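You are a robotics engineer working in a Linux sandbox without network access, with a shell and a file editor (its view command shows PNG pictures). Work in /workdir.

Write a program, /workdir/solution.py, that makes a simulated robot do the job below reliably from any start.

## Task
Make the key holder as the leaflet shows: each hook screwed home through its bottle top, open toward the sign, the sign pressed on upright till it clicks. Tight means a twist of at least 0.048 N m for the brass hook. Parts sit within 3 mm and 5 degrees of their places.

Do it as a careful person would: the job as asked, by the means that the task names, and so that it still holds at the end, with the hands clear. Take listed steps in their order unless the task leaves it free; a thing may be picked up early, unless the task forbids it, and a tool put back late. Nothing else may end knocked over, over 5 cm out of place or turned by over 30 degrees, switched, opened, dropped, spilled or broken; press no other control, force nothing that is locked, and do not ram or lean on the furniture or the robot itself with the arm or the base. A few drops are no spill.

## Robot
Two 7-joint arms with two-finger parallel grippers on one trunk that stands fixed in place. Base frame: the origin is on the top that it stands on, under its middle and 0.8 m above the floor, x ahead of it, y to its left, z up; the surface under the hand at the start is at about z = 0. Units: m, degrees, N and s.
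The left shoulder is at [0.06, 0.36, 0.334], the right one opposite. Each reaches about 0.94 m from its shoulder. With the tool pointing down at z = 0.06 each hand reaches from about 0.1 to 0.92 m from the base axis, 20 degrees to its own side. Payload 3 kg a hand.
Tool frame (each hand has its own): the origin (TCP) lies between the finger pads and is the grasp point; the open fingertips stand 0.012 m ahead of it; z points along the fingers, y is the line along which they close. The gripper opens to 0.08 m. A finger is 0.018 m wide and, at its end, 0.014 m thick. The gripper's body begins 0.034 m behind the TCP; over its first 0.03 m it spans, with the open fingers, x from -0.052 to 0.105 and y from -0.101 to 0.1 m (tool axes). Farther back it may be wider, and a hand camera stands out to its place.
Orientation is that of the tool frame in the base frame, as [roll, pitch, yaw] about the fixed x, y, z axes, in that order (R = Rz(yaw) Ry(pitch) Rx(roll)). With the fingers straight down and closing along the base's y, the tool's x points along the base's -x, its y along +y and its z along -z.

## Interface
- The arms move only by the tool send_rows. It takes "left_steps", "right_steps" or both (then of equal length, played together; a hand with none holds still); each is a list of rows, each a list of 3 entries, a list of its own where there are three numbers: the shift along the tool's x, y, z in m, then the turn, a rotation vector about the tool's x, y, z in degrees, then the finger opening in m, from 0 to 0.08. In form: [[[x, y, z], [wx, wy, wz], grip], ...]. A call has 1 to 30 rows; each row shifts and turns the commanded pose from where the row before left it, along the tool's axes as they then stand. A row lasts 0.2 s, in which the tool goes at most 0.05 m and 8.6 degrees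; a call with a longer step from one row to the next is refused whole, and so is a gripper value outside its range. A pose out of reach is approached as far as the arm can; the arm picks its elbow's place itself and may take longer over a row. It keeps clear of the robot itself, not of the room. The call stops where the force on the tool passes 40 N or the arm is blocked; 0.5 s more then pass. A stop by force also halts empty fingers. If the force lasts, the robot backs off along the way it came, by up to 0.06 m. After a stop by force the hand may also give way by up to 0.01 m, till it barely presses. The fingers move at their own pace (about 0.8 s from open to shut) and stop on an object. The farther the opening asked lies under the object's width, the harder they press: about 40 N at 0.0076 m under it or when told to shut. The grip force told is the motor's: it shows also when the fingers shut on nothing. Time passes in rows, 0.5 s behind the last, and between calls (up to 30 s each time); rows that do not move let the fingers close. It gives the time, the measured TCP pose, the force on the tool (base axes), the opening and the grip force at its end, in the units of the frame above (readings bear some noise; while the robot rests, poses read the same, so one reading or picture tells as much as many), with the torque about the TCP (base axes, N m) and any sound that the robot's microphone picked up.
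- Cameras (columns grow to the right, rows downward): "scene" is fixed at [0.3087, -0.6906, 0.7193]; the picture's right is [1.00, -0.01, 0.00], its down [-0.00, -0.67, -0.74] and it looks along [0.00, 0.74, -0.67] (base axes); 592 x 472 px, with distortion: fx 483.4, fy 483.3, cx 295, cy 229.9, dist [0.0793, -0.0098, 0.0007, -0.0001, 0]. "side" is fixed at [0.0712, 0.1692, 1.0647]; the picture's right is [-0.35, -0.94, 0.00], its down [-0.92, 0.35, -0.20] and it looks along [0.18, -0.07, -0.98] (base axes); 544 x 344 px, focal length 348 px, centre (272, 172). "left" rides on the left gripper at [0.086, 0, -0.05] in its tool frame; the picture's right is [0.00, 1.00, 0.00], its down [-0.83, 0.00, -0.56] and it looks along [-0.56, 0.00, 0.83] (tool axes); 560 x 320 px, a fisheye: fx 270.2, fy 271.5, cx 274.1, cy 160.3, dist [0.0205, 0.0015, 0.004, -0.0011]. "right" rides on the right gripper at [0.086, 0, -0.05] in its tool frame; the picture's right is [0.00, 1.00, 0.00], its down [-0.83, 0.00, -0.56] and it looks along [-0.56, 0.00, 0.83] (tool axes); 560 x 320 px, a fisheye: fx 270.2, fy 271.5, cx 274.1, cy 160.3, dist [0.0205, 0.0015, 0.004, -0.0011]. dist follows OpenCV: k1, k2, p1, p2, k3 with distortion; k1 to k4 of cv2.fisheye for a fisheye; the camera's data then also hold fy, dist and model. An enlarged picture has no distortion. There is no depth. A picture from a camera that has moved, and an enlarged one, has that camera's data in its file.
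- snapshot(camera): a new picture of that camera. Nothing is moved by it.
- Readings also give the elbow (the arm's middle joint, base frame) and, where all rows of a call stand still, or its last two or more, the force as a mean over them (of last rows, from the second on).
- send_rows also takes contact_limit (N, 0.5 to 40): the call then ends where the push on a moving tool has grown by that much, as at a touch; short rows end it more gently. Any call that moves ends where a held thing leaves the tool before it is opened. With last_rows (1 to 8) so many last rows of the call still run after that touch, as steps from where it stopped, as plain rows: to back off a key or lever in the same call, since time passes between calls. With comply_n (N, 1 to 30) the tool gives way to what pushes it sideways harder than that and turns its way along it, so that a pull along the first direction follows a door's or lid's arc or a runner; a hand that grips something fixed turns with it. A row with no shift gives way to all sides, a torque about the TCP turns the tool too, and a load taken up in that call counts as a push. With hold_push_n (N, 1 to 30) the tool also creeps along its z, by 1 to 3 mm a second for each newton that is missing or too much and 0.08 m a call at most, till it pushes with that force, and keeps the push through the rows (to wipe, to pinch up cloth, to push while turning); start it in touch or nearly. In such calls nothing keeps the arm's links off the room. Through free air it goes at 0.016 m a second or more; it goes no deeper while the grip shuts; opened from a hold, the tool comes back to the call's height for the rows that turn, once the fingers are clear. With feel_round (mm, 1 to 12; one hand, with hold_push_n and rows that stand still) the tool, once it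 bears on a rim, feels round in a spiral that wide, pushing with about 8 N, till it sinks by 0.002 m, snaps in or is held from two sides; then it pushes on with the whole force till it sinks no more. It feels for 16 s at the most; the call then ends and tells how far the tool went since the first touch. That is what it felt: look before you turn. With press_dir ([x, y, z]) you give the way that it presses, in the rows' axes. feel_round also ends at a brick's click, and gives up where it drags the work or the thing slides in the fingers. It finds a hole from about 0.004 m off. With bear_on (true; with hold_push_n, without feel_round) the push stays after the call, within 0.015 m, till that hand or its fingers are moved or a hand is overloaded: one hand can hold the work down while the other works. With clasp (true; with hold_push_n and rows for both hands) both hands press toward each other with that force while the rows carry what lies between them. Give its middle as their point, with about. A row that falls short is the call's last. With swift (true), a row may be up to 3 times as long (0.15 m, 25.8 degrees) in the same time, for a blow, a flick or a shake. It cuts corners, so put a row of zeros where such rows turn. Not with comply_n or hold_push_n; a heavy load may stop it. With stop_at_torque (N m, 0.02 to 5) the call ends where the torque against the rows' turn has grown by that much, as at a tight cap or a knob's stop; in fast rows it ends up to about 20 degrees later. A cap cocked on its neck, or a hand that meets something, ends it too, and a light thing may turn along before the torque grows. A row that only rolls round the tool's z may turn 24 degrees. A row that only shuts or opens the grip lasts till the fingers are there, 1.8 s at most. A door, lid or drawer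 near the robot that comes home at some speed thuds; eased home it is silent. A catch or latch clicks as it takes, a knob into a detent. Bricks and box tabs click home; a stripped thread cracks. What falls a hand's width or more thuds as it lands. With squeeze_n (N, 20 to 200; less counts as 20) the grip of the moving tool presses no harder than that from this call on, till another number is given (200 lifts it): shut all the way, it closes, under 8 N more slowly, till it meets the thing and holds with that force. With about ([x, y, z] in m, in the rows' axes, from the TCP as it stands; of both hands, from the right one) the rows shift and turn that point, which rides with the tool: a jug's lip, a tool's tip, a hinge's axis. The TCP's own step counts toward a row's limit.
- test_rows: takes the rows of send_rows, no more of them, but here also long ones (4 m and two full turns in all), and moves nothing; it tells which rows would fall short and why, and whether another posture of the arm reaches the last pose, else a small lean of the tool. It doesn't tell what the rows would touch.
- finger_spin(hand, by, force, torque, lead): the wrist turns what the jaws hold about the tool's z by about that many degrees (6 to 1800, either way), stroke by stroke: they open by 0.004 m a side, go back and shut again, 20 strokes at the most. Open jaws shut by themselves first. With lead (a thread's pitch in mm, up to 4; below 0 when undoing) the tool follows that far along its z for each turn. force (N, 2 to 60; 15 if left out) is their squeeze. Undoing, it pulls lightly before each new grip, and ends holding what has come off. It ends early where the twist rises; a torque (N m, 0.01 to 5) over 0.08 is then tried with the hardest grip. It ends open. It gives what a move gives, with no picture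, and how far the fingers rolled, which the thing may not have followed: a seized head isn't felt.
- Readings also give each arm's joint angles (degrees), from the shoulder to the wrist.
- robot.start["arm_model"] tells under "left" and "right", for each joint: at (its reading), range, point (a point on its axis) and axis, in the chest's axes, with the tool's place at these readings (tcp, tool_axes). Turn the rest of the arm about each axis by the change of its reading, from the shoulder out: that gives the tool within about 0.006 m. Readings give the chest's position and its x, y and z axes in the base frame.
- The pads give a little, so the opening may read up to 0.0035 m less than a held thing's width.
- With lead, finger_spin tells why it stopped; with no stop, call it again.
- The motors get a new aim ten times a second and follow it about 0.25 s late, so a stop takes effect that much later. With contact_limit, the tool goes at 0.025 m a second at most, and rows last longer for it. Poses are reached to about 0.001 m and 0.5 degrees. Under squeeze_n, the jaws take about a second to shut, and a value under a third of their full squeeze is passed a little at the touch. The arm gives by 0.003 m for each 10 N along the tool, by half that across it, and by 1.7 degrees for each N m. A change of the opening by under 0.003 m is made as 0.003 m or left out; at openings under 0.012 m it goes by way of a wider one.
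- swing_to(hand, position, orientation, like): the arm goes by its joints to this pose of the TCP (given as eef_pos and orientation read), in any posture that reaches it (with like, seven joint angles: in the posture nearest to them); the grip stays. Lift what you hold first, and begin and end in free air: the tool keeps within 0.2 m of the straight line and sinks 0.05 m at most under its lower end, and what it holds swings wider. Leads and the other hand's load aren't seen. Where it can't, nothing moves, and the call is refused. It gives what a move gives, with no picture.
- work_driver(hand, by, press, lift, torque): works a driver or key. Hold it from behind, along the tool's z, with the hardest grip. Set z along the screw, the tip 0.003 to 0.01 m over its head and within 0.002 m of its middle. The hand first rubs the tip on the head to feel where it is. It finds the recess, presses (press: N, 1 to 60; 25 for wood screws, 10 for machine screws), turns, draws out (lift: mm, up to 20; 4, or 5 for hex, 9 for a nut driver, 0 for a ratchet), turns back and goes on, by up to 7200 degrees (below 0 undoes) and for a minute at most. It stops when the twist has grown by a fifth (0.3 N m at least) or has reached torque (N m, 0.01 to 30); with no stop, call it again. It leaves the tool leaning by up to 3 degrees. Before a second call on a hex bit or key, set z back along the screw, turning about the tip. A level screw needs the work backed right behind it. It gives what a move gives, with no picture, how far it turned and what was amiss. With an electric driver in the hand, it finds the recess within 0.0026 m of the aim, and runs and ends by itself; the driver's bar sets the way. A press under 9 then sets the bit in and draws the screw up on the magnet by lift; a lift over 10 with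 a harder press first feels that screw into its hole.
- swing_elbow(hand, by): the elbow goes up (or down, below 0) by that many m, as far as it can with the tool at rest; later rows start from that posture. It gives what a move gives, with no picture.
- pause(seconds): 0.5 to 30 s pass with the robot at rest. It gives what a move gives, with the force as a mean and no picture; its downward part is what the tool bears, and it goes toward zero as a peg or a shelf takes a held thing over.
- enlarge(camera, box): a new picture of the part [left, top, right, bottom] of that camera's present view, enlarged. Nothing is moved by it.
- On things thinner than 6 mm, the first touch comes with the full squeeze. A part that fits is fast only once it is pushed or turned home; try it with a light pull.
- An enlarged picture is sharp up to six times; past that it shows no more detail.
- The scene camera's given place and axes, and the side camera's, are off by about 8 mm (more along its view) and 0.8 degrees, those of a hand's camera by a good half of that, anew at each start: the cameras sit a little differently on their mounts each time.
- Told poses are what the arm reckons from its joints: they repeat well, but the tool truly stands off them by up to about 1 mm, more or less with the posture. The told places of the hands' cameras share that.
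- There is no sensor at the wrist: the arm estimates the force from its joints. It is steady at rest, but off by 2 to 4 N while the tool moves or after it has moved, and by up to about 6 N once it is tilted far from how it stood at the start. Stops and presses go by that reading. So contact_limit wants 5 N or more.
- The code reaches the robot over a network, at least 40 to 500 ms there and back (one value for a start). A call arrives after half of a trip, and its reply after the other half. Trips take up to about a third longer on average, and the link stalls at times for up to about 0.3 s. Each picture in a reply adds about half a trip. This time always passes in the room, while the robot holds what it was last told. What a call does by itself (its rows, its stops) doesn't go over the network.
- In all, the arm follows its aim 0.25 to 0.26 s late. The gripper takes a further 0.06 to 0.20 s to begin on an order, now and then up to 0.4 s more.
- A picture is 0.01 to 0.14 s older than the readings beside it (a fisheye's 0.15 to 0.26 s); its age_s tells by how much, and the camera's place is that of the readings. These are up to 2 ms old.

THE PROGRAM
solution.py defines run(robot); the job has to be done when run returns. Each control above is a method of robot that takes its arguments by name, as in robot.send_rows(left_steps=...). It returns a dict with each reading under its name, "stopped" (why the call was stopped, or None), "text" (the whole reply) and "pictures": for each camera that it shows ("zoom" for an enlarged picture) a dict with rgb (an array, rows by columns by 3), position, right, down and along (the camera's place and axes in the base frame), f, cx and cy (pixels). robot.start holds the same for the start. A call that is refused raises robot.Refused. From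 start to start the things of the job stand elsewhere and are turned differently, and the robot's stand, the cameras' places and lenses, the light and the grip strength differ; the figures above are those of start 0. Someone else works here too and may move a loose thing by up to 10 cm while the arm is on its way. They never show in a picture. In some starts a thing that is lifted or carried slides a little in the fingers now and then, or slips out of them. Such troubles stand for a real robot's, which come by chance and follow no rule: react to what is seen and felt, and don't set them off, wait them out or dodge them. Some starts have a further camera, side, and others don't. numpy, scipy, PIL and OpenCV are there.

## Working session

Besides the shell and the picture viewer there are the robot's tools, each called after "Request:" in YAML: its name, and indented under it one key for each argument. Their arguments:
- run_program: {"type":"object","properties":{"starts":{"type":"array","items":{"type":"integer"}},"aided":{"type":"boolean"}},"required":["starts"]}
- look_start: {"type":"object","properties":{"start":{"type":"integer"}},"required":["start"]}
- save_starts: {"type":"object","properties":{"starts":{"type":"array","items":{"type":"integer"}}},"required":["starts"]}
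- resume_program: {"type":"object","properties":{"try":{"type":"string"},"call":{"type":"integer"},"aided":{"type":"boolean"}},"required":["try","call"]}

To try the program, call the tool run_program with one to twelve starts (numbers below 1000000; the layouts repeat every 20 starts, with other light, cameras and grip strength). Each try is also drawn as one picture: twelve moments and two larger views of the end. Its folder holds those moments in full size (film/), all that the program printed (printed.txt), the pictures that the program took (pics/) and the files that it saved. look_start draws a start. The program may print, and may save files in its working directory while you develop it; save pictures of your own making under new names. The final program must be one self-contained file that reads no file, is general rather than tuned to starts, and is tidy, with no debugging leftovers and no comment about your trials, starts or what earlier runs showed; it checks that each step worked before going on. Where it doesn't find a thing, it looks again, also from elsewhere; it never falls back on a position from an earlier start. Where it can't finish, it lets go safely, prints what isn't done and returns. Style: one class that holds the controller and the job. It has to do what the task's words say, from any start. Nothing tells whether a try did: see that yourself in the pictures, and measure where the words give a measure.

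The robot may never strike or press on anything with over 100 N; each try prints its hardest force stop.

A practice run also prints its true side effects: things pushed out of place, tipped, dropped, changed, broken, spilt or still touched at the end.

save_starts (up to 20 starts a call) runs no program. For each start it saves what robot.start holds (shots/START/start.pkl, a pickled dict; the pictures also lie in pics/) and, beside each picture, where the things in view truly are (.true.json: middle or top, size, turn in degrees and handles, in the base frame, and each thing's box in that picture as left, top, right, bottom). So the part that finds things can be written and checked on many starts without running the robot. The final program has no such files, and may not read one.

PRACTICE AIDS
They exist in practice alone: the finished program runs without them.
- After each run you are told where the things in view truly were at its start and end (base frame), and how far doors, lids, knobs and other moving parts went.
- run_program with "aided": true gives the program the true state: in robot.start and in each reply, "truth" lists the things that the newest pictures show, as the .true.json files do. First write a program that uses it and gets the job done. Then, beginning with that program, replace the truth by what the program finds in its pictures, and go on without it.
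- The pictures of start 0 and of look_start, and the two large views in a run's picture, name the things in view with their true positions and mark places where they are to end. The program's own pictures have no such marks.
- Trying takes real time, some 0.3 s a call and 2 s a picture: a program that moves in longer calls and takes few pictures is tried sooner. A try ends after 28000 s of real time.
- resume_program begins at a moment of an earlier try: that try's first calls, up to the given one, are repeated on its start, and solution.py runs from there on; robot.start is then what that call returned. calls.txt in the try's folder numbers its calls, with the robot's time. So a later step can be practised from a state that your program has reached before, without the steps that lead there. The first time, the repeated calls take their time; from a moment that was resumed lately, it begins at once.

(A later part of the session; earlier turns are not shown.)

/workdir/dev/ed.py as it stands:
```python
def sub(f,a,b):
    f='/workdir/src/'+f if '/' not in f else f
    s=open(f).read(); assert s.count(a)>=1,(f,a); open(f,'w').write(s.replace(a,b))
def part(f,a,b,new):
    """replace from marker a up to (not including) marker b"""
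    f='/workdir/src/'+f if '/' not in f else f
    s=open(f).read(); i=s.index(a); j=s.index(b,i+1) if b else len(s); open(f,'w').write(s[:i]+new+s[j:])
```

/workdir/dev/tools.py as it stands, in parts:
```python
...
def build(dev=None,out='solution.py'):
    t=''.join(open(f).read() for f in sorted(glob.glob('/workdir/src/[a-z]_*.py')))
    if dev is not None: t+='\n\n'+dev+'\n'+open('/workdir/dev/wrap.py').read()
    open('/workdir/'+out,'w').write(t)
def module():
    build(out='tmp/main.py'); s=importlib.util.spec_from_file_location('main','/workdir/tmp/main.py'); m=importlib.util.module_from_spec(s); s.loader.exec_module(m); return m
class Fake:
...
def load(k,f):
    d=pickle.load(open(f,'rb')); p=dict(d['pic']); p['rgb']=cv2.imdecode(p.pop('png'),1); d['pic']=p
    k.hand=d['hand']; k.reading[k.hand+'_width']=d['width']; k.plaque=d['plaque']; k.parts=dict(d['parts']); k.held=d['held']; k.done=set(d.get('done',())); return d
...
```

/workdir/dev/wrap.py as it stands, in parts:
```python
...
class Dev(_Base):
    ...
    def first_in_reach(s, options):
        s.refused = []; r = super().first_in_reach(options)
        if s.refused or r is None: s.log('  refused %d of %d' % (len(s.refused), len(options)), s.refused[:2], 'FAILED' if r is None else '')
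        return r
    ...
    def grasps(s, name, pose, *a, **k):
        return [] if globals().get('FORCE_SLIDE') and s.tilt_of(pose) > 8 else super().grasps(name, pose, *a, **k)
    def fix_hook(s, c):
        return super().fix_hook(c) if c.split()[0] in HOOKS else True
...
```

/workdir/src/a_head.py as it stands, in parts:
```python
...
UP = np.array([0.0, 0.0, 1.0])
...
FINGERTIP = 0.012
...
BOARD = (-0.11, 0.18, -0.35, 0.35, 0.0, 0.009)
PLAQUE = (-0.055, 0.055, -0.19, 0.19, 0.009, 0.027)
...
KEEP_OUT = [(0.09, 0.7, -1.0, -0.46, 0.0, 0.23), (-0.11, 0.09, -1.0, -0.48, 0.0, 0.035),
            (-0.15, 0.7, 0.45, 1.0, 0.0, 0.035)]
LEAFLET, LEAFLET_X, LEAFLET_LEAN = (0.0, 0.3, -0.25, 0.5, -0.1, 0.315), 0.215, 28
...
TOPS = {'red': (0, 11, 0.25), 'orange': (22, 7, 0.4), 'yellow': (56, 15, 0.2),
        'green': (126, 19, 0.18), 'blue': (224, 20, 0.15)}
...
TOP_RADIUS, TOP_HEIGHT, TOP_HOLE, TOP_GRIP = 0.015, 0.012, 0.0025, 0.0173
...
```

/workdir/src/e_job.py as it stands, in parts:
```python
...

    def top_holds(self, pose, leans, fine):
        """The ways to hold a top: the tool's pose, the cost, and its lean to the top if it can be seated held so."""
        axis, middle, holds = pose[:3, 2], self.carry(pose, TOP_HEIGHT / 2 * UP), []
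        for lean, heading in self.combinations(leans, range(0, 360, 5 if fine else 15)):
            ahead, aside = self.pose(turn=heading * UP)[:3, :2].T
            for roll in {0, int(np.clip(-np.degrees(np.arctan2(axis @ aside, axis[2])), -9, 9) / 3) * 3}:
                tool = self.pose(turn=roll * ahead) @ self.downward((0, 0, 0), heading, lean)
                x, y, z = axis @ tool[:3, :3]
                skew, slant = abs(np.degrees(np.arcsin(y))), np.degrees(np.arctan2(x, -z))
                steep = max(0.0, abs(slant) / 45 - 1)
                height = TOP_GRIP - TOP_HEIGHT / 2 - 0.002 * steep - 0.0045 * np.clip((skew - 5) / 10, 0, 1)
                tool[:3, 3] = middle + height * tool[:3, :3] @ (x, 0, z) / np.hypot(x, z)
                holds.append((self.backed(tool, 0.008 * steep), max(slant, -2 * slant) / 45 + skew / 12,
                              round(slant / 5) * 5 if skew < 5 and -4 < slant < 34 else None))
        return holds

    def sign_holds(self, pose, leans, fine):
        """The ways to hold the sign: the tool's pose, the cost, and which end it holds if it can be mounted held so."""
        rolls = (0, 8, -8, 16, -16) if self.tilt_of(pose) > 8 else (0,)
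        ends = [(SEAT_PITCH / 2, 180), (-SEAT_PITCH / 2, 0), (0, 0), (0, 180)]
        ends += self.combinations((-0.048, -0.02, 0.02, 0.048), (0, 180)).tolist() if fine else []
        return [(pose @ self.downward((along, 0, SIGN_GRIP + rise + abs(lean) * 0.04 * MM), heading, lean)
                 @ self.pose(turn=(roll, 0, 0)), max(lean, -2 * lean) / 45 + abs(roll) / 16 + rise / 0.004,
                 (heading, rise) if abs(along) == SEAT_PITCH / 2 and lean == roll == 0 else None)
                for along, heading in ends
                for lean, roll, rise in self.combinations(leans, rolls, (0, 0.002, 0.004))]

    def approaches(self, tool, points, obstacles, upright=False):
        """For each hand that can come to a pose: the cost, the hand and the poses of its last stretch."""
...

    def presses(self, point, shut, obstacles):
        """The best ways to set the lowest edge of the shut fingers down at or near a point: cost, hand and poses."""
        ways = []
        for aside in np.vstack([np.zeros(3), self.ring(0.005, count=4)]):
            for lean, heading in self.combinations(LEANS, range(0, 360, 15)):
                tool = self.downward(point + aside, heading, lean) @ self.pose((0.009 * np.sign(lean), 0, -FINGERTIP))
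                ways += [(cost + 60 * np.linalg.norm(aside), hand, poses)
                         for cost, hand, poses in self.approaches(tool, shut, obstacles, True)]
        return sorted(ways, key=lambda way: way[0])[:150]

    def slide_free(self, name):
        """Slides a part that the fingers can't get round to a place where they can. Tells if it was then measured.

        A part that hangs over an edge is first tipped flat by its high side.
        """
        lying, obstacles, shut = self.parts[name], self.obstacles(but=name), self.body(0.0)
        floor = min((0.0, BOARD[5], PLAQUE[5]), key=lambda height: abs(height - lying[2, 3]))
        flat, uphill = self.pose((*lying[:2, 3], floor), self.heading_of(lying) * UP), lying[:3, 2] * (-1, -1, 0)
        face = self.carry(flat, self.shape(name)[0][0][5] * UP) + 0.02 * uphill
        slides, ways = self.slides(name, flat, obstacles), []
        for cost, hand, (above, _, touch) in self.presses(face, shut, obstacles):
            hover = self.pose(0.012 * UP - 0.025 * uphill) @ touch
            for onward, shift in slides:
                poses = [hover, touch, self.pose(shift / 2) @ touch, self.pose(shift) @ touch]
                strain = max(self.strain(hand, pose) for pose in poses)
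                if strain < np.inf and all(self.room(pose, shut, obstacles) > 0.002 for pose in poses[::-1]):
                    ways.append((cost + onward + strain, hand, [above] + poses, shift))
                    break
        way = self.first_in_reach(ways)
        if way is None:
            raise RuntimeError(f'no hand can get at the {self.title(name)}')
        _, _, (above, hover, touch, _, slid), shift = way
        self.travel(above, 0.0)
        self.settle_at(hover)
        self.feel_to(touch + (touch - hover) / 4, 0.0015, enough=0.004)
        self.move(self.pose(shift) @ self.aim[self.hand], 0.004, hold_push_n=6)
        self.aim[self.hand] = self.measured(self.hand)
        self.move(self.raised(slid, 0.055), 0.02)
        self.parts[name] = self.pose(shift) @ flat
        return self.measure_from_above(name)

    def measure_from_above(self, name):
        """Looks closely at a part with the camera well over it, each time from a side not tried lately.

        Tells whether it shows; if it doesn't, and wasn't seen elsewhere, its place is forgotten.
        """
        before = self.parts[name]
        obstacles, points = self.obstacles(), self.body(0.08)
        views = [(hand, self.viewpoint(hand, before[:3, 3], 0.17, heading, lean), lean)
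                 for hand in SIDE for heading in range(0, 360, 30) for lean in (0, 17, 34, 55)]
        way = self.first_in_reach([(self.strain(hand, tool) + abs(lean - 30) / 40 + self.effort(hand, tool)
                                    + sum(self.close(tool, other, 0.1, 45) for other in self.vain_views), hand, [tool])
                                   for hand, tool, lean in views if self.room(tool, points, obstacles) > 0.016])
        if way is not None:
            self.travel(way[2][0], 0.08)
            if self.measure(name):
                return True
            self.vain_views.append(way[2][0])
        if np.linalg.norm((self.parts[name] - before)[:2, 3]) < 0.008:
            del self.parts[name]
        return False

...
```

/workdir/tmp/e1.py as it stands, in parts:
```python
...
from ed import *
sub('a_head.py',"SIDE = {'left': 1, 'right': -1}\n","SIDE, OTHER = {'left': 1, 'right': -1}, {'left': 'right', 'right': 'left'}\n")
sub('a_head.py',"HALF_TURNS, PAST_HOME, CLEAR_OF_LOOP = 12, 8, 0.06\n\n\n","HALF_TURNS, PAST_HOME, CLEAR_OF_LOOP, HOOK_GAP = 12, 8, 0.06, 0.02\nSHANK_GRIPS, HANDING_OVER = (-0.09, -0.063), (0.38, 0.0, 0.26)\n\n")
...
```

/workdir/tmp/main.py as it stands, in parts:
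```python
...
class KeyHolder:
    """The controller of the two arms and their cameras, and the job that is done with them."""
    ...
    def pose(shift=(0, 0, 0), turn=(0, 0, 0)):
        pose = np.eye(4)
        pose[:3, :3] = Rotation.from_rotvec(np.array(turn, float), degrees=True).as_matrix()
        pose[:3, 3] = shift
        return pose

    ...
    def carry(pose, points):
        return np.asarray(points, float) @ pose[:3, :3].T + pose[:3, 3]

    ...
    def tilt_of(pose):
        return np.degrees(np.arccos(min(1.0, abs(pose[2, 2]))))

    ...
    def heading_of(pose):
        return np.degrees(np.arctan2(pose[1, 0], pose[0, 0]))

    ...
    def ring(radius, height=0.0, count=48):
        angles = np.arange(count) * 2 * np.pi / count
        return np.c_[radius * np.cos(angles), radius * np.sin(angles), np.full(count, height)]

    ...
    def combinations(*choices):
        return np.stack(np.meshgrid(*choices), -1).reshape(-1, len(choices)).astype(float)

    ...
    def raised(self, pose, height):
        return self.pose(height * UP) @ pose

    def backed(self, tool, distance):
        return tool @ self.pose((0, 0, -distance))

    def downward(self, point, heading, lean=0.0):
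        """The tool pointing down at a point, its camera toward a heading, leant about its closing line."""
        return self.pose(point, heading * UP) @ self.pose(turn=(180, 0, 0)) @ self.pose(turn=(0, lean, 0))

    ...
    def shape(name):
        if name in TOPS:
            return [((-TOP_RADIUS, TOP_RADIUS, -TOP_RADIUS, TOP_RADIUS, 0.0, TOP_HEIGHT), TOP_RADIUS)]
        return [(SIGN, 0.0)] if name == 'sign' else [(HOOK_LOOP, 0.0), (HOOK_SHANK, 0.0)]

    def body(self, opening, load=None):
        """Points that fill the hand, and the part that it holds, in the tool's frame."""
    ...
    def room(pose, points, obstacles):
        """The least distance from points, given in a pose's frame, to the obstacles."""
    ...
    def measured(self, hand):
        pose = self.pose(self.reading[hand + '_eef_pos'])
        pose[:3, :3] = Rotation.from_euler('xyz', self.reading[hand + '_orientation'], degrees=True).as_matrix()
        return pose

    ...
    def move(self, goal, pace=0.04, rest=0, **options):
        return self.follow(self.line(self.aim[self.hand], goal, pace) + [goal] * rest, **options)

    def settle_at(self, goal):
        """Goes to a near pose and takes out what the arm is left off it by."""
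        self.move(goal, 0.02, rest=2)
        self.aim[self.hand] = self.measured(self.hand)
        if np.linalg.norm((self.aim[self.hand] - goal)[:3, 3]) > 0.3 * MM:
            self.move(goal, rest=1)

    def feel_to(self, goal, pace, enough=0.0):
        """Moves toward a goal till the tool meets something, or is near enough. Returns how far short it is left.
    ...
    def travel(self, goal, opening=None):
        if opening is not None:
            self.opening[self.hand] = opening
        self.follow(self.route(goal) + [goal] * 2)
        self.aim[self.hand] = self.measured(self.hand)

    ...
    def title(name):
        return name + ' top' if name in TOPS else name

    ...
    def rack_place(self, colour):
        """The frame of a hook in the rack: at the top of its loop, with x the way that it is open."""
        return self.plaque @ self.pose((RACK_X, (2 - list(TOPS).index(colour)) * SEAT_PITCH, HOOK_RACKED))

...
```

View /workdir/runs/033_start76/pics/007_left.png

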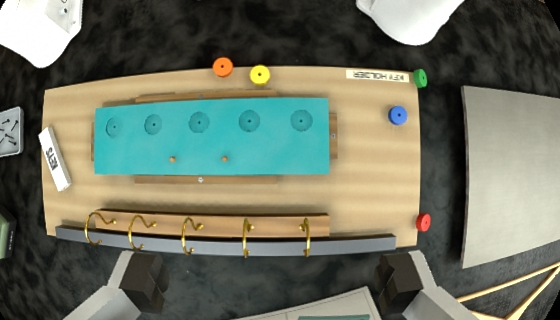

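```bash
cd /workdir; cat > tmp/t9.py <<'E'
import sys; sys.path.insert(0,'/workdir/tmp'); sys.path.insert(0,'/workdir/dev')
from t2 import *
def blank(y0):
    k=m.KeyHolder(Fake(0)); k.plaque=k.pose((0.295,y0,0)); k.hand='left'
    for c in m.TOPS: k.parts[c+' hook']=k.rack_place(c)
    return k
def hang(k,x,y,out,tilt):
    """top hanging over the edge at plaque point (x,y), outward direction out"""
    out=np.array([*out,0.]); t=np.radians(tilt)
    low=0.009/np.tan(t); c=np.array([x,y,0])+out*(low-0.015*np.cos(t)); c[2]=0.015*np.sin(t)
    return k.plaque@k.pose(c,tilt*np.cross(m.UP,out))
def cases(y0):
    k=blank(y0)
    for tilt in (24,34):
        for x in (-0.105,-0.095,-0.08,-0.065,-0.05): yield k,('L',x,tilt),hang(k,x,0.35,(0,1),tilt)
        for y in (0.345,0.33,0.31,0.29,0.27,0.24): yield k,('N',y,tilt),hang(k,-0.11,y,(-1,0),tilt)
if __name__=='__main__':
  for y0 in map(float,sys.argv[1:]):
    out=[]
    for k,tag,p in cases(y0):
        k.parts['green']=p; t=time.time()
        W=k.grasps('green',p); F=k.grasps('green',p,m.FINE_LEANS,True) if sum(w[1]=='left' for w in W)<3 else []
        f=lambda W:'%dl%dr'%(sum(w[1]=='left' for w in W),sum(w[1]=='right' for w in W))
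        out.append('%s%g/%d:%s'%(*tag,f(W))+('>'+f(F) if F or len(W)<3 else ''))
    print(y0,' '.join(out),flush=True)
E
python3 tmp/t9.py 0.01 -0.04 > tmp/o1.txt 2>&1 & python3 tmp/t9.py 0.06 -0.09; wait; cat tmp/o1.txt
```

```text
0.06 L-0.105/24:2l0r>14l6r L-0.095/24:3l0r L-0.08/24:3l1r L-0.065/24:7l2r L-0.05/24:12l6r N0.345/24:3l3r N0.33/24:3l0r N0.31/24:3l0r N0.29/24:3l3r N0.27/24:4l7r N0.24/24:4l6r L-0.105/34:1l1r>16l12r L-0.095/34:1l0r>12l0r L-0.08/34:1l0r>16l1r L-0.065/34:4l1r L-0.05/34:8l4r N0.345/34:3l3r N0.33/34:3l1r N0.31/34:2l1r>39l16r N0.29/34:2l3r>38l28r N0.27/34:3l5r N0.24/34:4l6r
-0.09 L-0.105/24:19l23r L-0.095/24:11l15r L-0.08/24:13l18r L-0.065/24:15l26r L-0.05/24:17l35r N0.345/24:21l34r N0.33/24:19l29r N0.31/24:21l38r N0.29/24:22l44r N0.27/24:25l56r N0.24/24:26l71r L-0.105/34:24l27r L-0.095/34:15l19r L-0.08/34:8l16r L-0.065/34:10l22r L-0.05/34:12l34r N0.345/34:25l39r N0.33/34:14l25r N0.31/34:14l30r N0.29/34:15l41r N0.27/34:18l48r N0.24/34:17l56r
0.01 L-0.105/24:0l1r>19l22r L-0.095/24:1l1r>9l9r L-0.08/24:2l2r>18l19r L-0.065/24:3l6r L-0.05/24:9l8r N0.345/24:1l1r>9l9r N0.33/24:3l5r N0.31/24:5l9r N0.29/24:5l10r N0.27/24:12l16r N0.24/24:14l24r L-0.105/34:3l4r L-0.095/34:0l0r>7l7r L-0.08/34:1l3r>14l18r L-0.065/34:2l8r>29l38r L-0.05/34:6l12r N0.345/34:4l7r N0.33/34:4l6r N0.31/34:3l6r N0.29/34:5l9r N0.27/34:7l10r N0.24/34:9l18r
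-0.04 L-0.105/24:4l9r L-0.095/24:4l3r L-0.08/24:7l5r L-0.065/24:8l9r L-0.05/24:11l13r N0.345/24:5l13r N0.33/24:7l12r N0.31/24:12l19r N0.29/24:17l28r N0.27/24:18l29r N0.24/24:18l40r L-0.105/34:10l13r L-0.095/34:6l6r L-0.08/34:5l6r L-0.065/34:6l11r L-0.05/34:8l15r N0.345/34:7l14r N0.33/34:8l13r N0.31/34:7l12r N0.29/34:12l21r N0.27/34:11l24r N0.24/34:12l38r
```

```bash
cd /workdir; python3 - <<'E'
import sys; sys.path.insert(0,'dev')
from ed import *
part('e_job.py','    def top_holds(','    def sign_holds(','''    def top_holds(self, pose, leans, fine):
        """The ways to hold a top: the tool's pose, the cost, and its lean to the top if it can be seated held so."""
        axis, middle, holds = pose[:3, 2], self.carry(pose, TOP_HEIGHT / 2 * UP), []
        rises = (0, 0.0012, 0.0024) if fine and self.tilt_of(pose) > 8 else (0,)
        for lean, heading in self.combinations(leans, range(0, 360, 5 if fine else 15)):
            ahead, aside = self.pose(turn=heading * UP)[:3, :2].T
            across = -np.degrees(np.arctan2(axis @ aside, axis[2]))
            for roll in {int(np.clip(across, -most, most) / 3) * 3 for most in ((0, 6, 9, 12) if fine else (0, 9))}:
                tool = self.pose(turn=roll * ahead) @ self.downward((0, 0, 0), heading, lean)
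                x, y, z = axis @ tool[:3, :3]
                skew, slant = abs(np.degrees(np.arcsin(y))), np.degrees(np.arctan2(x, -z))
                steep = max(0.0, abs(slant) / 45 - 1)
                height = TOP_GRIP - TOP_HEIGHT / 2 - 0.002 * steep - 0.0045 * np.clip((skew - 5) / 10, 0, 1)
                tool[:3, 3] = middle + height * tool[:3, :3] @ (x, 0, z) / np.hypot(x, z)
                awkward = max(slant, -2 * slant) / 45 + skew / 12
                kind = round(slant / 5) * 5 if skew < 5 and -4 < slant < 34 else None
                holds += [(self.raised(self.backed(tool, 0.008 * steep), rise), awkward + rise / 0.0015, kind)
                          for rise in rises]
        return holds

''')
sub('a_head.py','(-0.15, 0.7, 0.45, 1.0, 0.0, 0.035)','(-0.14, 0.7, 0.462, 1.0, 0.0, 0.032)')
import tools; tools.module()
E
cat > tmp/t7.py <<'E'
import sys; sys.path.insert(0,'/workdir/tmp'); sys.path.insert(0,'/workdir/dev')
from t2 import *
k=m.KeyHolder(Fake(76)); d=load(k,'runs/035_start76/d026_top.pkl'); p=d['res']
for dd in eval(sys.argv[1]):
    q=k.pose(np.array(dd)*1e-3)@p; k.parts['green']=q; t=time.time()
    W=sorted(k.grasps('green',q,m.FINE_LEANS,True),key=lambda w:w[0]); L=[w for w in W if w[1]=='left']
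    def f(w):
        T=w[2][-1]; x,y,z=q[:3,2]@T[:3,:3]; c=k.carry(np.linalg.inv(T),k.carry(q,(0,0,.006)))
        return '[c%.1f h%d t%d skew%d slant%d mid x%.1f d%.1f]'%(w[0],k.heading_of(T),k.tilt_of(T),np.degrees(np.arcsin(abs(y))),np.degrees(np.arctan2(x,-z)),c[0]*1e3,12-c[2]*1e3)
    print(dd,len(L),len(W)-len(L),*map(f,L[:4]),'%.0fs'%(time.time()-t),flush=True)
E
python3 tmp/t7.py "[(0,0,0),(0,0,-1),(-1.5,0,0)]" > tmp/o1.txt & python3 tmp/t7.py "[(0,-1.5,0),(0,1.5,0),(-1.5,-1.5,-1)]"; wait; cat tmp/o1.txt
```

```text
(0, -1.5, 0) 27 40 [c8.7 h-136 t52 skew10 slant24 mid x-5.4 d2.6] [c8.9 h-135 t50 skew10 slant22 mid x-5.1 d2.5] [c9.3 h135 t39 skew23 slant65 mid x-5.4 d5.9] [c9.5 h139 t40 skew21 slant60 mid x-6.1 d5.3] 35s
(0, 1.5, 0) 34 45 [c8.1 h-131 t52 skew8 slant22 mid x-4.7 d2.3] [c8.4 h-131 t52 skew8 slant22 mid x-5.6 d1.6] [c8.8 h-132 t54 skew8 slant24 mid x-6.0 d1.8] [c8.9 h139 t40 skew21 slant60 mid x-5.3 d6.3] 34s
(-1.5, -1.5, -1) 5 12 [c9.8 h144 t40 skew23 slant57 mid x-6.0 d5.5] [c10.2 h139 t40 skew21 slant60 mid x-6.8 d4.4] [c10.2 h134 t40 skew19 slant62 mid x-6.9 d4.3] [c10.4 h144 t40 skew23 slant57 mid x-6.8 d4.6] 31s
(0, 0, 0) 30 44 [c8.7 h-136 t52 skew10 slant24 mid x-5.4 d2.6] [c8.8 h-132 t54 skew8 slant24 mid x-6.0 d1.8] [c8.8 h-135 t50 skew10 slant22 mid x-5.1 d2.5] [c9.3 h135 t39 skew23 slant65 mid x-5.4 d5.9] 37s
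(0, 0, -1) 6 12 [c9.1 h-132 t54 skew8 slant24 mid x-6.0 d1.8] [c10.0 h134 t40 skew19 slant62 mid x-6.9 d4.3] [c10.0 h135 t39 skew23 slant65 mid x-6.1 d5.0] [c10.3 h139 t40 skew21 slant60 mid x-6.8 d4.4] 39s
(-1.5, 0, 0) 33 44 [c8.8 h-136 t52 skew10 slant24 mid x-5.4 d2.6] [c8.9 h139 t40 skew21 slant60 mid x-5.3 d6.3] [c8.9 h-135 t50 skew10 slant22 mid x-5.1 d2.5] [c9.2 h135 t39 skew23 slant65 mid x-5.4 d5.9] 35s
```

```bash
cd /workdir; python3 - <<'E'
import sys; sys.path.insert(0,'dev')
from ed import *
part('e_job.py','    def presses(','    def measure_from_above(','''    def presses(self, point, shut, obstacles):
        """The best ways to set the lowest edge of the shut fingers down at or near a point: cost, hand and poses."""
        ways = []
        for aside in np.vstack([np.zeros(3), self.ring(0.005, count=4)]):
            for lean, heading in self.combinations(range(-30, 31, 15), range(0, 360, 15)):
                tool = self.downward(point + aside, heading, lean) @ self.pose((0.009 * np.sign(lean), 0, -FINGERTIP))
                ways += [(cost + 60 * np.linalg.norm(aside) + abs(lean) / 20, hand, poses)
                         for cost, hand, poses in self.approaches(tool, shut, obstacles, True)]
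        return sorted(ways, key=lambda way: way[0])[:150]

    def slide_free(self, name):
        """Slides a part that the fingers can't get round to a place where they can. Tells if it was then measured."""
        lying, obstacles, shut = self.parts[name], self.obstacles(but=name), self.body(0.0)
        floor = min((0.0, BOARD[5], PLAQUE[5]), key=lambda height: abs(height - lying[2, 3]))
        flat = self.pose((*lying[:2, 3], floor), self.heading_of(lying) * UP)
        slides, ways = self.slides(name, flat, obstacles), []
        for cost, hand, poses in self.presses(self.carry(flat, self.shape(name)[0][0][5] * UP), shut, obstacles):
            for onward, shift in slides:
                slid = [self.pose(shift * share) @ poses[-1] for share in (0.5, 1)]
                strain = self.strain(hand, slid[-1])
                if strain < np.inf and all(self.room(pose, shut, obstacles) > 0.002 for pose in slid):
                    ways.append((cost + onward + strain, hand, poses + slid, shift))
                    break
        way = self.first_in_reach(ways)
        if way is None:
            raise RuntimeError(f'no hand can get at the {self.title(name)}')
        _, hand, (above, _, touch, _, _), shift = way
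        self.travel(above, 0.0)
        self.settle_at(self.raised(touch, 0.012))
        self.feel_to(self.raised(touch, -0.004), 0.0015, enough=0.005)
        if self.measured(hand)[2, 3] > touch[2, 3] - 0.003:
            self.move(self.pose(shift) @ self.aim[hand], 0.004, hold_push_n=6, press_dir=(-touch[2, :3]).tolist(),
                      contact_limit=15)
            self.aim[hand] = self.measured(hand)
            self.parts[name] = self.pose((self.aim[hand] - touch)[:3, 3] * (1, 1, 0)) @ flat
        self.move(self.raised(self.aim[hand], 0.055), 0.02)
        return self.measure_from_above(name)

''')
sub('/workdir/dev/wrap.py',"""        return [] if globals().get('FORCE_SLIDE') and s.tilt_of(pose) > 8 else super().grasps(name, pose, *a, **k)
""","""        if globals().get('FORCE_SLIDE') and s.tilt_of(pose) > 8: return []
        W = super().grasps(name, pose, *a, **k)
        if globals().get('FORCE_FINE') and s.tilt_of(pose) > 8 and name in TOPS and not k.get('fine'): return []
        return W
""")
E
python3 dev/tools.py "VERBOSE=0; HOOKS=[]; FORCE_FINE=1"
```

```text
(no output)
```

Request:
run_program:
  starts: [76,91,16,72]
  aided: true

```text
start 76: the program ran to its end; ended at 648 s after 236 calls; force stops 0; side effects: none; picture: runs/037_start76/film.png
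truly, at the start (base frame, m): drilled red top middle [0.434, 0.368, 0.012], turned -177.0 degrees; drilled orange top middle [0.187, 0.043, 0.015], turned 81.0 degrees; drilled yellow top middle [0.202, 0.1, 0.015], turned 160.0 degrees; drilled green top middle [0.196, 0.365, 0.013], turned -147.0 degrees; drilled blue top middle [0.261, 0.316, 0.015], turned 46.0 degrees; brass hook middle [0.425, 0.16, 0.061], turned -90.0 degrees; brass hook middle [0.425, 0.085, 0.061], turned -90.0 degrees; brass hook middle [0.425, 0.01, 0.061], turned -90.0 degrees; brass hook middle [0.425, -0.065, 0.061], turned -90.0 degrees; brass hook middle [0.425, -0.14, 0.061], turned -90.0 degrees; white sign middle [0.323, -0.292, 0.016], turned -151.0 degrees; key holder leaflet middle [0.688, 0.096, 0.133], turned -75.0 degrees; wooden hanger middle [0.668, 0.649, 0.006], turned -88.0 degrees; key holder board middle [0.33, 0.01, 0.017], turned -90.0 degrees; silver top board middle [0.36, 0.645, 0.024], turned -89.0 degrees; orange spray button middle [0.77, -0.47, 0.19], slid to -0.0 (shut 0.0, open 0.003)
truly, at the end (base frame, m): drilled red top middle [0.273, 0.16, 0.029], turned -132.0 degrees; drilled orange top middle [0.273, 0.085, 0.029], turned 95.0 degrees; drilled yellow top middle [0.273, 0.009, 0.029], turned 146.0 degrees; drilled green top middle [0.273, -0.065, 0.029], turned 128.0 degrees; drilled blue top middle [0.273, -0.141, 0.029], turned 15.0 degrees; brass hook middle [0.425, 0.16, 0.061], turned -90.0 degrees; brass hook middle [0.425, 0.085, 0.061], turned -90.0 degrees; brass hook middle [0.425, 0.01, 0.061], turned -90.0 degrees; brass hook middle [0.425, -0.065, 0.061], turned -90.0 degrees; brass hook middle [0.425, -0.14, 0.061], turned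 -90.0 degrees; white sign middle [0.327, 0.009, 0.034], turned -90.0 degrees; bit holder middle [0.57, -0.551, 0.189], turned to 0.0 degrees (shut 0.0, open 360.0); direction switch middle [0.483, -0.509, 0.16], slid to 0.0 (shut 0.0, open 0.008); cordless screwdriver middle [0.488, -0.507, 0.13], turned -28.0 degrees; silver top board middle [0.369, 0.642, 0.024], turned -92.0 degrees; battery pack middle [0.487, -0.507, 0.03], turned -28.0 degrees
truly, parts that move: orange spray button slides from 0 (shut) to 3 (open) mm: -0 at the start, -0 to -0 on the way, -0 at the end; bit holder turns from 0 (shut) to 360 (open) degrees: 0 at the start, 0 to 0 on the way, 0 at the end; direction switch slides from 0 (shut) to 8 (open) mm: 0 at the start, 0 to 0 on the way, 0 at the end; screwdriver trigger slides from 0 (shut) to 8 (open) mm: -0 at the start, -0 to -0 on the way, -0 at the end
[336] TROUBLE RuntimeError('the fingers met something at the green top')
[420] TROUBLE RuntimeError('the fingers met something at the green top')
The key holder is made.

start 91: the program ran to its end; ended at 508 s after 217 calls; force stops 0; side effects: none; picture: runs/037_start91/film.png
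truly, at the start (base frame, m): drilled red top middle [0.308, 0.219, 0.015], turned -88.0 degrees; drilled orange top middle [0.397, 0.212, 0.015], turned -74.0 degrees; drilled yellow top middle [0.284, 0.319, 0.011], turned -94.0 degrees; drilled green top middle [0.462, 0.276, 0.015], turned -148.0 degrees; drilled blue top middle [0.339, 0.27, 0.015], turned -134.0 degrees; brass hook middle [0.425, 0.11, 0.061], turned -90.0 degrees; brass hook middle [0.425, 0.035, 0.061], turned -90.0 degrees; brass hook middle [0.425, -0.04, 0.061], turned -90.0 degrees; brass hook middle [0.425, -0.115, 0.061], turned -90.0 degrees; brass hook middle [0.425, -0.19, 0.061], turned -90.0 degrees; white sign middle [0.209, -0.084, 0.016], turned -89.0 degrees; key holder leaflet middle [0.651, 0.139, 0.133], turned -98.0 degrees; silver top board middle [0.36, 0.595, 0.024], turned -88.0 degrees; key holder board middle [0.33, -0.04, 0.017], turned -90.0 degrees; wooden hanger middle [0.668, 0.599, 0.006], turned -88.0 degrees; teal plaque middle [0.295, -0.04, 0.022], turned -90.0 degrees
truly, at the end (base frame, m): drilled red top middle [0.274, 0.11, 0.029], turned -88.0 degrees; drilled orange top middle [0.274, 0.035, 0.029], turned -74.0 degrees; drilled yellow top middle [0.273, -0.04, 0.029], turned -155.0 degrees; drilled green top middle [0.273, -0.115, 0.029], turned 168.0 degrees; drilled blue top middle [0.272, -0.19, 0.029], turned -179.0 degrees; brass hook middle [0.425, 0.11, 0.061], turned -90.0 degrees; brass hook middle [0.425, 0.035, 0.061], turned -90.0 degrees; brass hook middle [0.425, -0.04, 0.061], turned -90.0 degrees; brass hook middle [0.425, -0.115, 0.061], turned -90.0 degrees; brass hook middle [0.425, -0.19, 0.061], turned -90.0 degrees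; white sign middle [0.327, -0.04, 0.034], turned -90.0 degrees; direction switch middle [0.483, -0.559, 0.16], slid to 0.0 (shut 0.0, open 0.008); bit holder middle [0.57, -0.601, 0.189], turned to 0.0 degrees (shut 0.0, open 360.0); cordless screwdriver middle [0.488, -0.557, 0.13], turned -28.0 degrees; silver top board middle [0.36, 0.595, 0.024], turned -88.0 degrees; battery pack middle [0.487, -0.557, 0.03], turned -28.0 degrees
truly, parts that move: orange spray button slides from 0 (shut) to 3 (open) mm: -0 at the start, -0 to -0 on the way, -0 at the end; bit holder turns from 0 (shut) to 360 (open) degrees: 0 at the start, 0 to 0 on the way, 0 at the end; screwdriver trigger slides from 0 (shut) to 8 (open) mm: -0 at the start, -0 to -0 on the way, -0 at the end; direction switch slides from 0 (shut) to 8 (open) mm: 0 at the start, 0 to 0 on the way, 0 at the end
[314]   MOVED green [0.462 0.276 0.015] [0.448 0.279 0.015] 0
[439]   MOVED sign [ 0.209 -0.084  0.016] [ 0.197 -0.13   0.016] 0
The key holder is made.

start 16: the program ran to its end; ended at 507 s after 212 calls; force stops 1, the hardest at 40 N; side effects: none; picture: runs/037_start16/film.png
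truly, at the start (base frame, m): drilled red top middle [0.434, 0.368, 0.012], turned -177.0 degrees; drilled orange top middle [0.187, 0.043, 0.015], turned 81.0 degrees; drilled yellow top middle [0.202, 0.1, 0.015], turned 160.0 degrees; drilled green top middle [0.196, 0.365, 0.013], turned -147.0 degrees; drilled blue top middle [0.261, 0.316, 0.015], turned 46.0 degrees; brass hook middle [0.425, 0.16, 0.061], turned -90.0 degrees; brass hook middle [0.425, 0.085, 0.061], turned -90.0 degrees; brass hook middle [0.425, 0.01, 0.061], turned -90.0 degrees; brass hook middle [0.425, -0.065, 0.061], turned -90.0 degrees; brass hook middle [0.425, -0.14, 0.061], turned -90.0 degrees; white sign middle [0.323, -0.292, 0.016], turned -151.0 degrees; key holder leaflet middle [0.688, 0.096, 0.133], turned -75.0 degrees; key holder board middle [0.33, 0.01, 0.017], turned -90.0 degrees; teal plaque middle [0.295, 0.01, 0.022], turned -90.0 degrees; orange spray button middle [0.77, -0.47, 0.19], slid to -0.0 (shut 0.0, open 0.003)
truly, at the end (base frame, m): drilled red top middle [0.274, 0.16, 0.029], turned -131.0 degrees; drilled orange top middle [0.274, 0.085, 0.029], turned 95.0 degrees; drilled yellow top middle [0.274, 0.011, 0.029], turned 145.0 degrees; drilled green top middle [0.272, -0.064, 0.029], turned -127.0 degrees; drilled blue top middle [0.272, -0.14, 0.029], turned 16.0 degrees; brass hook middle [0.425, 0.16, 0.061], turned -90.0 degrees; brass hook middle [0.425, 0.085, 0.061], turned -90.0 degrees; brass hook middle [0.425, 0.01, 0.061], turned -90.0 degrees; brass hook middle [0.425, -0.065, 0.061], turned -90.0 degrees; brass hook middle [0.425, -0.14, 0.061], turned -90.0 degrees; white sign middle [0.327, 0.01, 0.034], turned -90.0 degrees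; bit holder middle [0.57, -0.551, 0.189], turned to 0.0 degrees (shut 0.0, open 360.0); direction switch middle [0.483, -0.509, 0.16], slid to 0.0 (shut 0.0, open 0.008); cordless screwdriver middle [0.488, -0.507, 0.13], turned -28.0 degrees; silver top board middle [0.369, 0.639, 0.024], turned -91.0 degrees; battery pack middle [0.487, -0.507, 0.03], turned -28.0 degrees
truly, parts that move: orange spray button slides from 0 (shut) to 3 (open) mm: -0 at the start, -0 to -0 on the way, -0 at the end; bit holder turns from 0 (shut) to 360 (open) degrees: 0 at the start, 0 to 0 on the way, 0 at the end; direction switch slides from 0 (shut) to 8 (open) mm: 0 at the start, 0 to 0 on the way, 0 at the end; screwdriver trigger slides from 0 (shut) to 8 (open) mm: -0 at the start, -0 to -0 on the way, -0 at the end
[296] TROUBLE RuntimeError('the fingers met something at the green top')
The key holder is made.

start 72: the program ran to its end; ended at 633 s after 290 calls; force stops 0; side effects: none; picture: runs/037_start72/film.png
truly, at the start (base frame, m): drilled red top middle [0.178, 0.154, 0.012], turned 173.0 degrees; drilled orange top middle [0.18, 0.317, 0.013], turned 6.0 degrees; drilled yellow top middle [0.424, 0.321, 0.015], turned 55.0 degrees; drilled green top middle [0.398, 0.243, 0.015], turned 60.0 degrees; drilled blue top middle [0.241, 0.33, 0.015], turned 132.0 degrees; brass hook middle [0.425, 0.16, 0.061], turned -90.0 degrees; brass hook middle [0.425, 0.085, 0.061], turned -90.0 degrees; brass hook middle [0.425, 0.01, 0.061], turned -90.0 degrees; brass hook middle [0.425, -0.065, 0.061], turned -90.0 degrees; brass hook middle [0.425, -0.14, 0.061], turned -90.0 degrees; white sign middle [0.3, -0.349, 0.013], turned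 -179.0 degrees; key holder leaflet middle [0.614, 0.116, 0.133], turned -90.0 degrees; key holder board middle [0.33, 0.01, 0.017], turned -90.0 degrees; teal plaque middle [0.295, 0.01, 0.022], turned -90.0 degrees
truly, at the end (base frame, m): drilled red top middle [0.272, 0.161, 0.029], turned 141.0 degrees; drilled orange top middle [0.272, 0.085, 0.029], turned -97.0 degrees; drilled yellow top middle [0.272, 0.011, 0.029], turned -3.0 degrees; drilled green top middle [0.273, -0.065, 0.029], turned 16.0 degrees; drilled blue top middle [0.273, -0.14, 0.029], turned 103.0 degrees; brass hook middle [0.425, 0.16, 0.061], turned -90.0 degrees; brass hook middle [0.425, 0.085, 0.061], turned -90.0 degrees; brass hook middle [0.425, 0.01, 0.061], turned -90.0 degrees; brass hook middle [0.425, -0.065, 0.061], turned -90.0 degrees; brass hook middle [0.425, -0.14, 0.061], turned -90.0 degrees; white sign middle [0.327, 0.011, 0.034], turned -90.0 degrees; bit holder middle [0.57, -0.551, 0.189], turned to 0.0 degrees (shut 0.0, open 360.0); direction switch middle [0.483, -0.509, 0.16], slid to 0.0 (shut 0.0, open 0.008); cordless screwdriver middle [0.488, -0.507, 0.13], turned -28.0 degrees; silver top board middle [0.36, 0.645, 0.024], turned -89.0 degrees; battery pack middle [0.487, -0.507, 0.03], turned -28.0 degrees
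truly, parts that move: bit holder turns from 0 (shut) to 360 (open) degrees: 0 at the start, 0 to 0 on the way, 0 at the end; direction switch slides from 0 (shut) to 8 (open) mm: 0 at the start, 0 to 0 on the way, 0 at the end; screwdriver trigger slides from 0 (shut) to 8 (open) mm: -0 at the start, -0 to -0 on the way, -0 at the end
[456]   MOVED sign [ 0.3   -0.353  0.012] [ 0.292 -0.37   0.007] 0
[503]   MOVED sign [ 0.292 -0.37   0.007] [ 0.282 -0.38   0.007] 0
[535] TROUBLE RuntimeError('the fingers met something at the sign')
[551] TROUBLE RuntimeError('the fingers met something at the sign')
The key holder is made.
```

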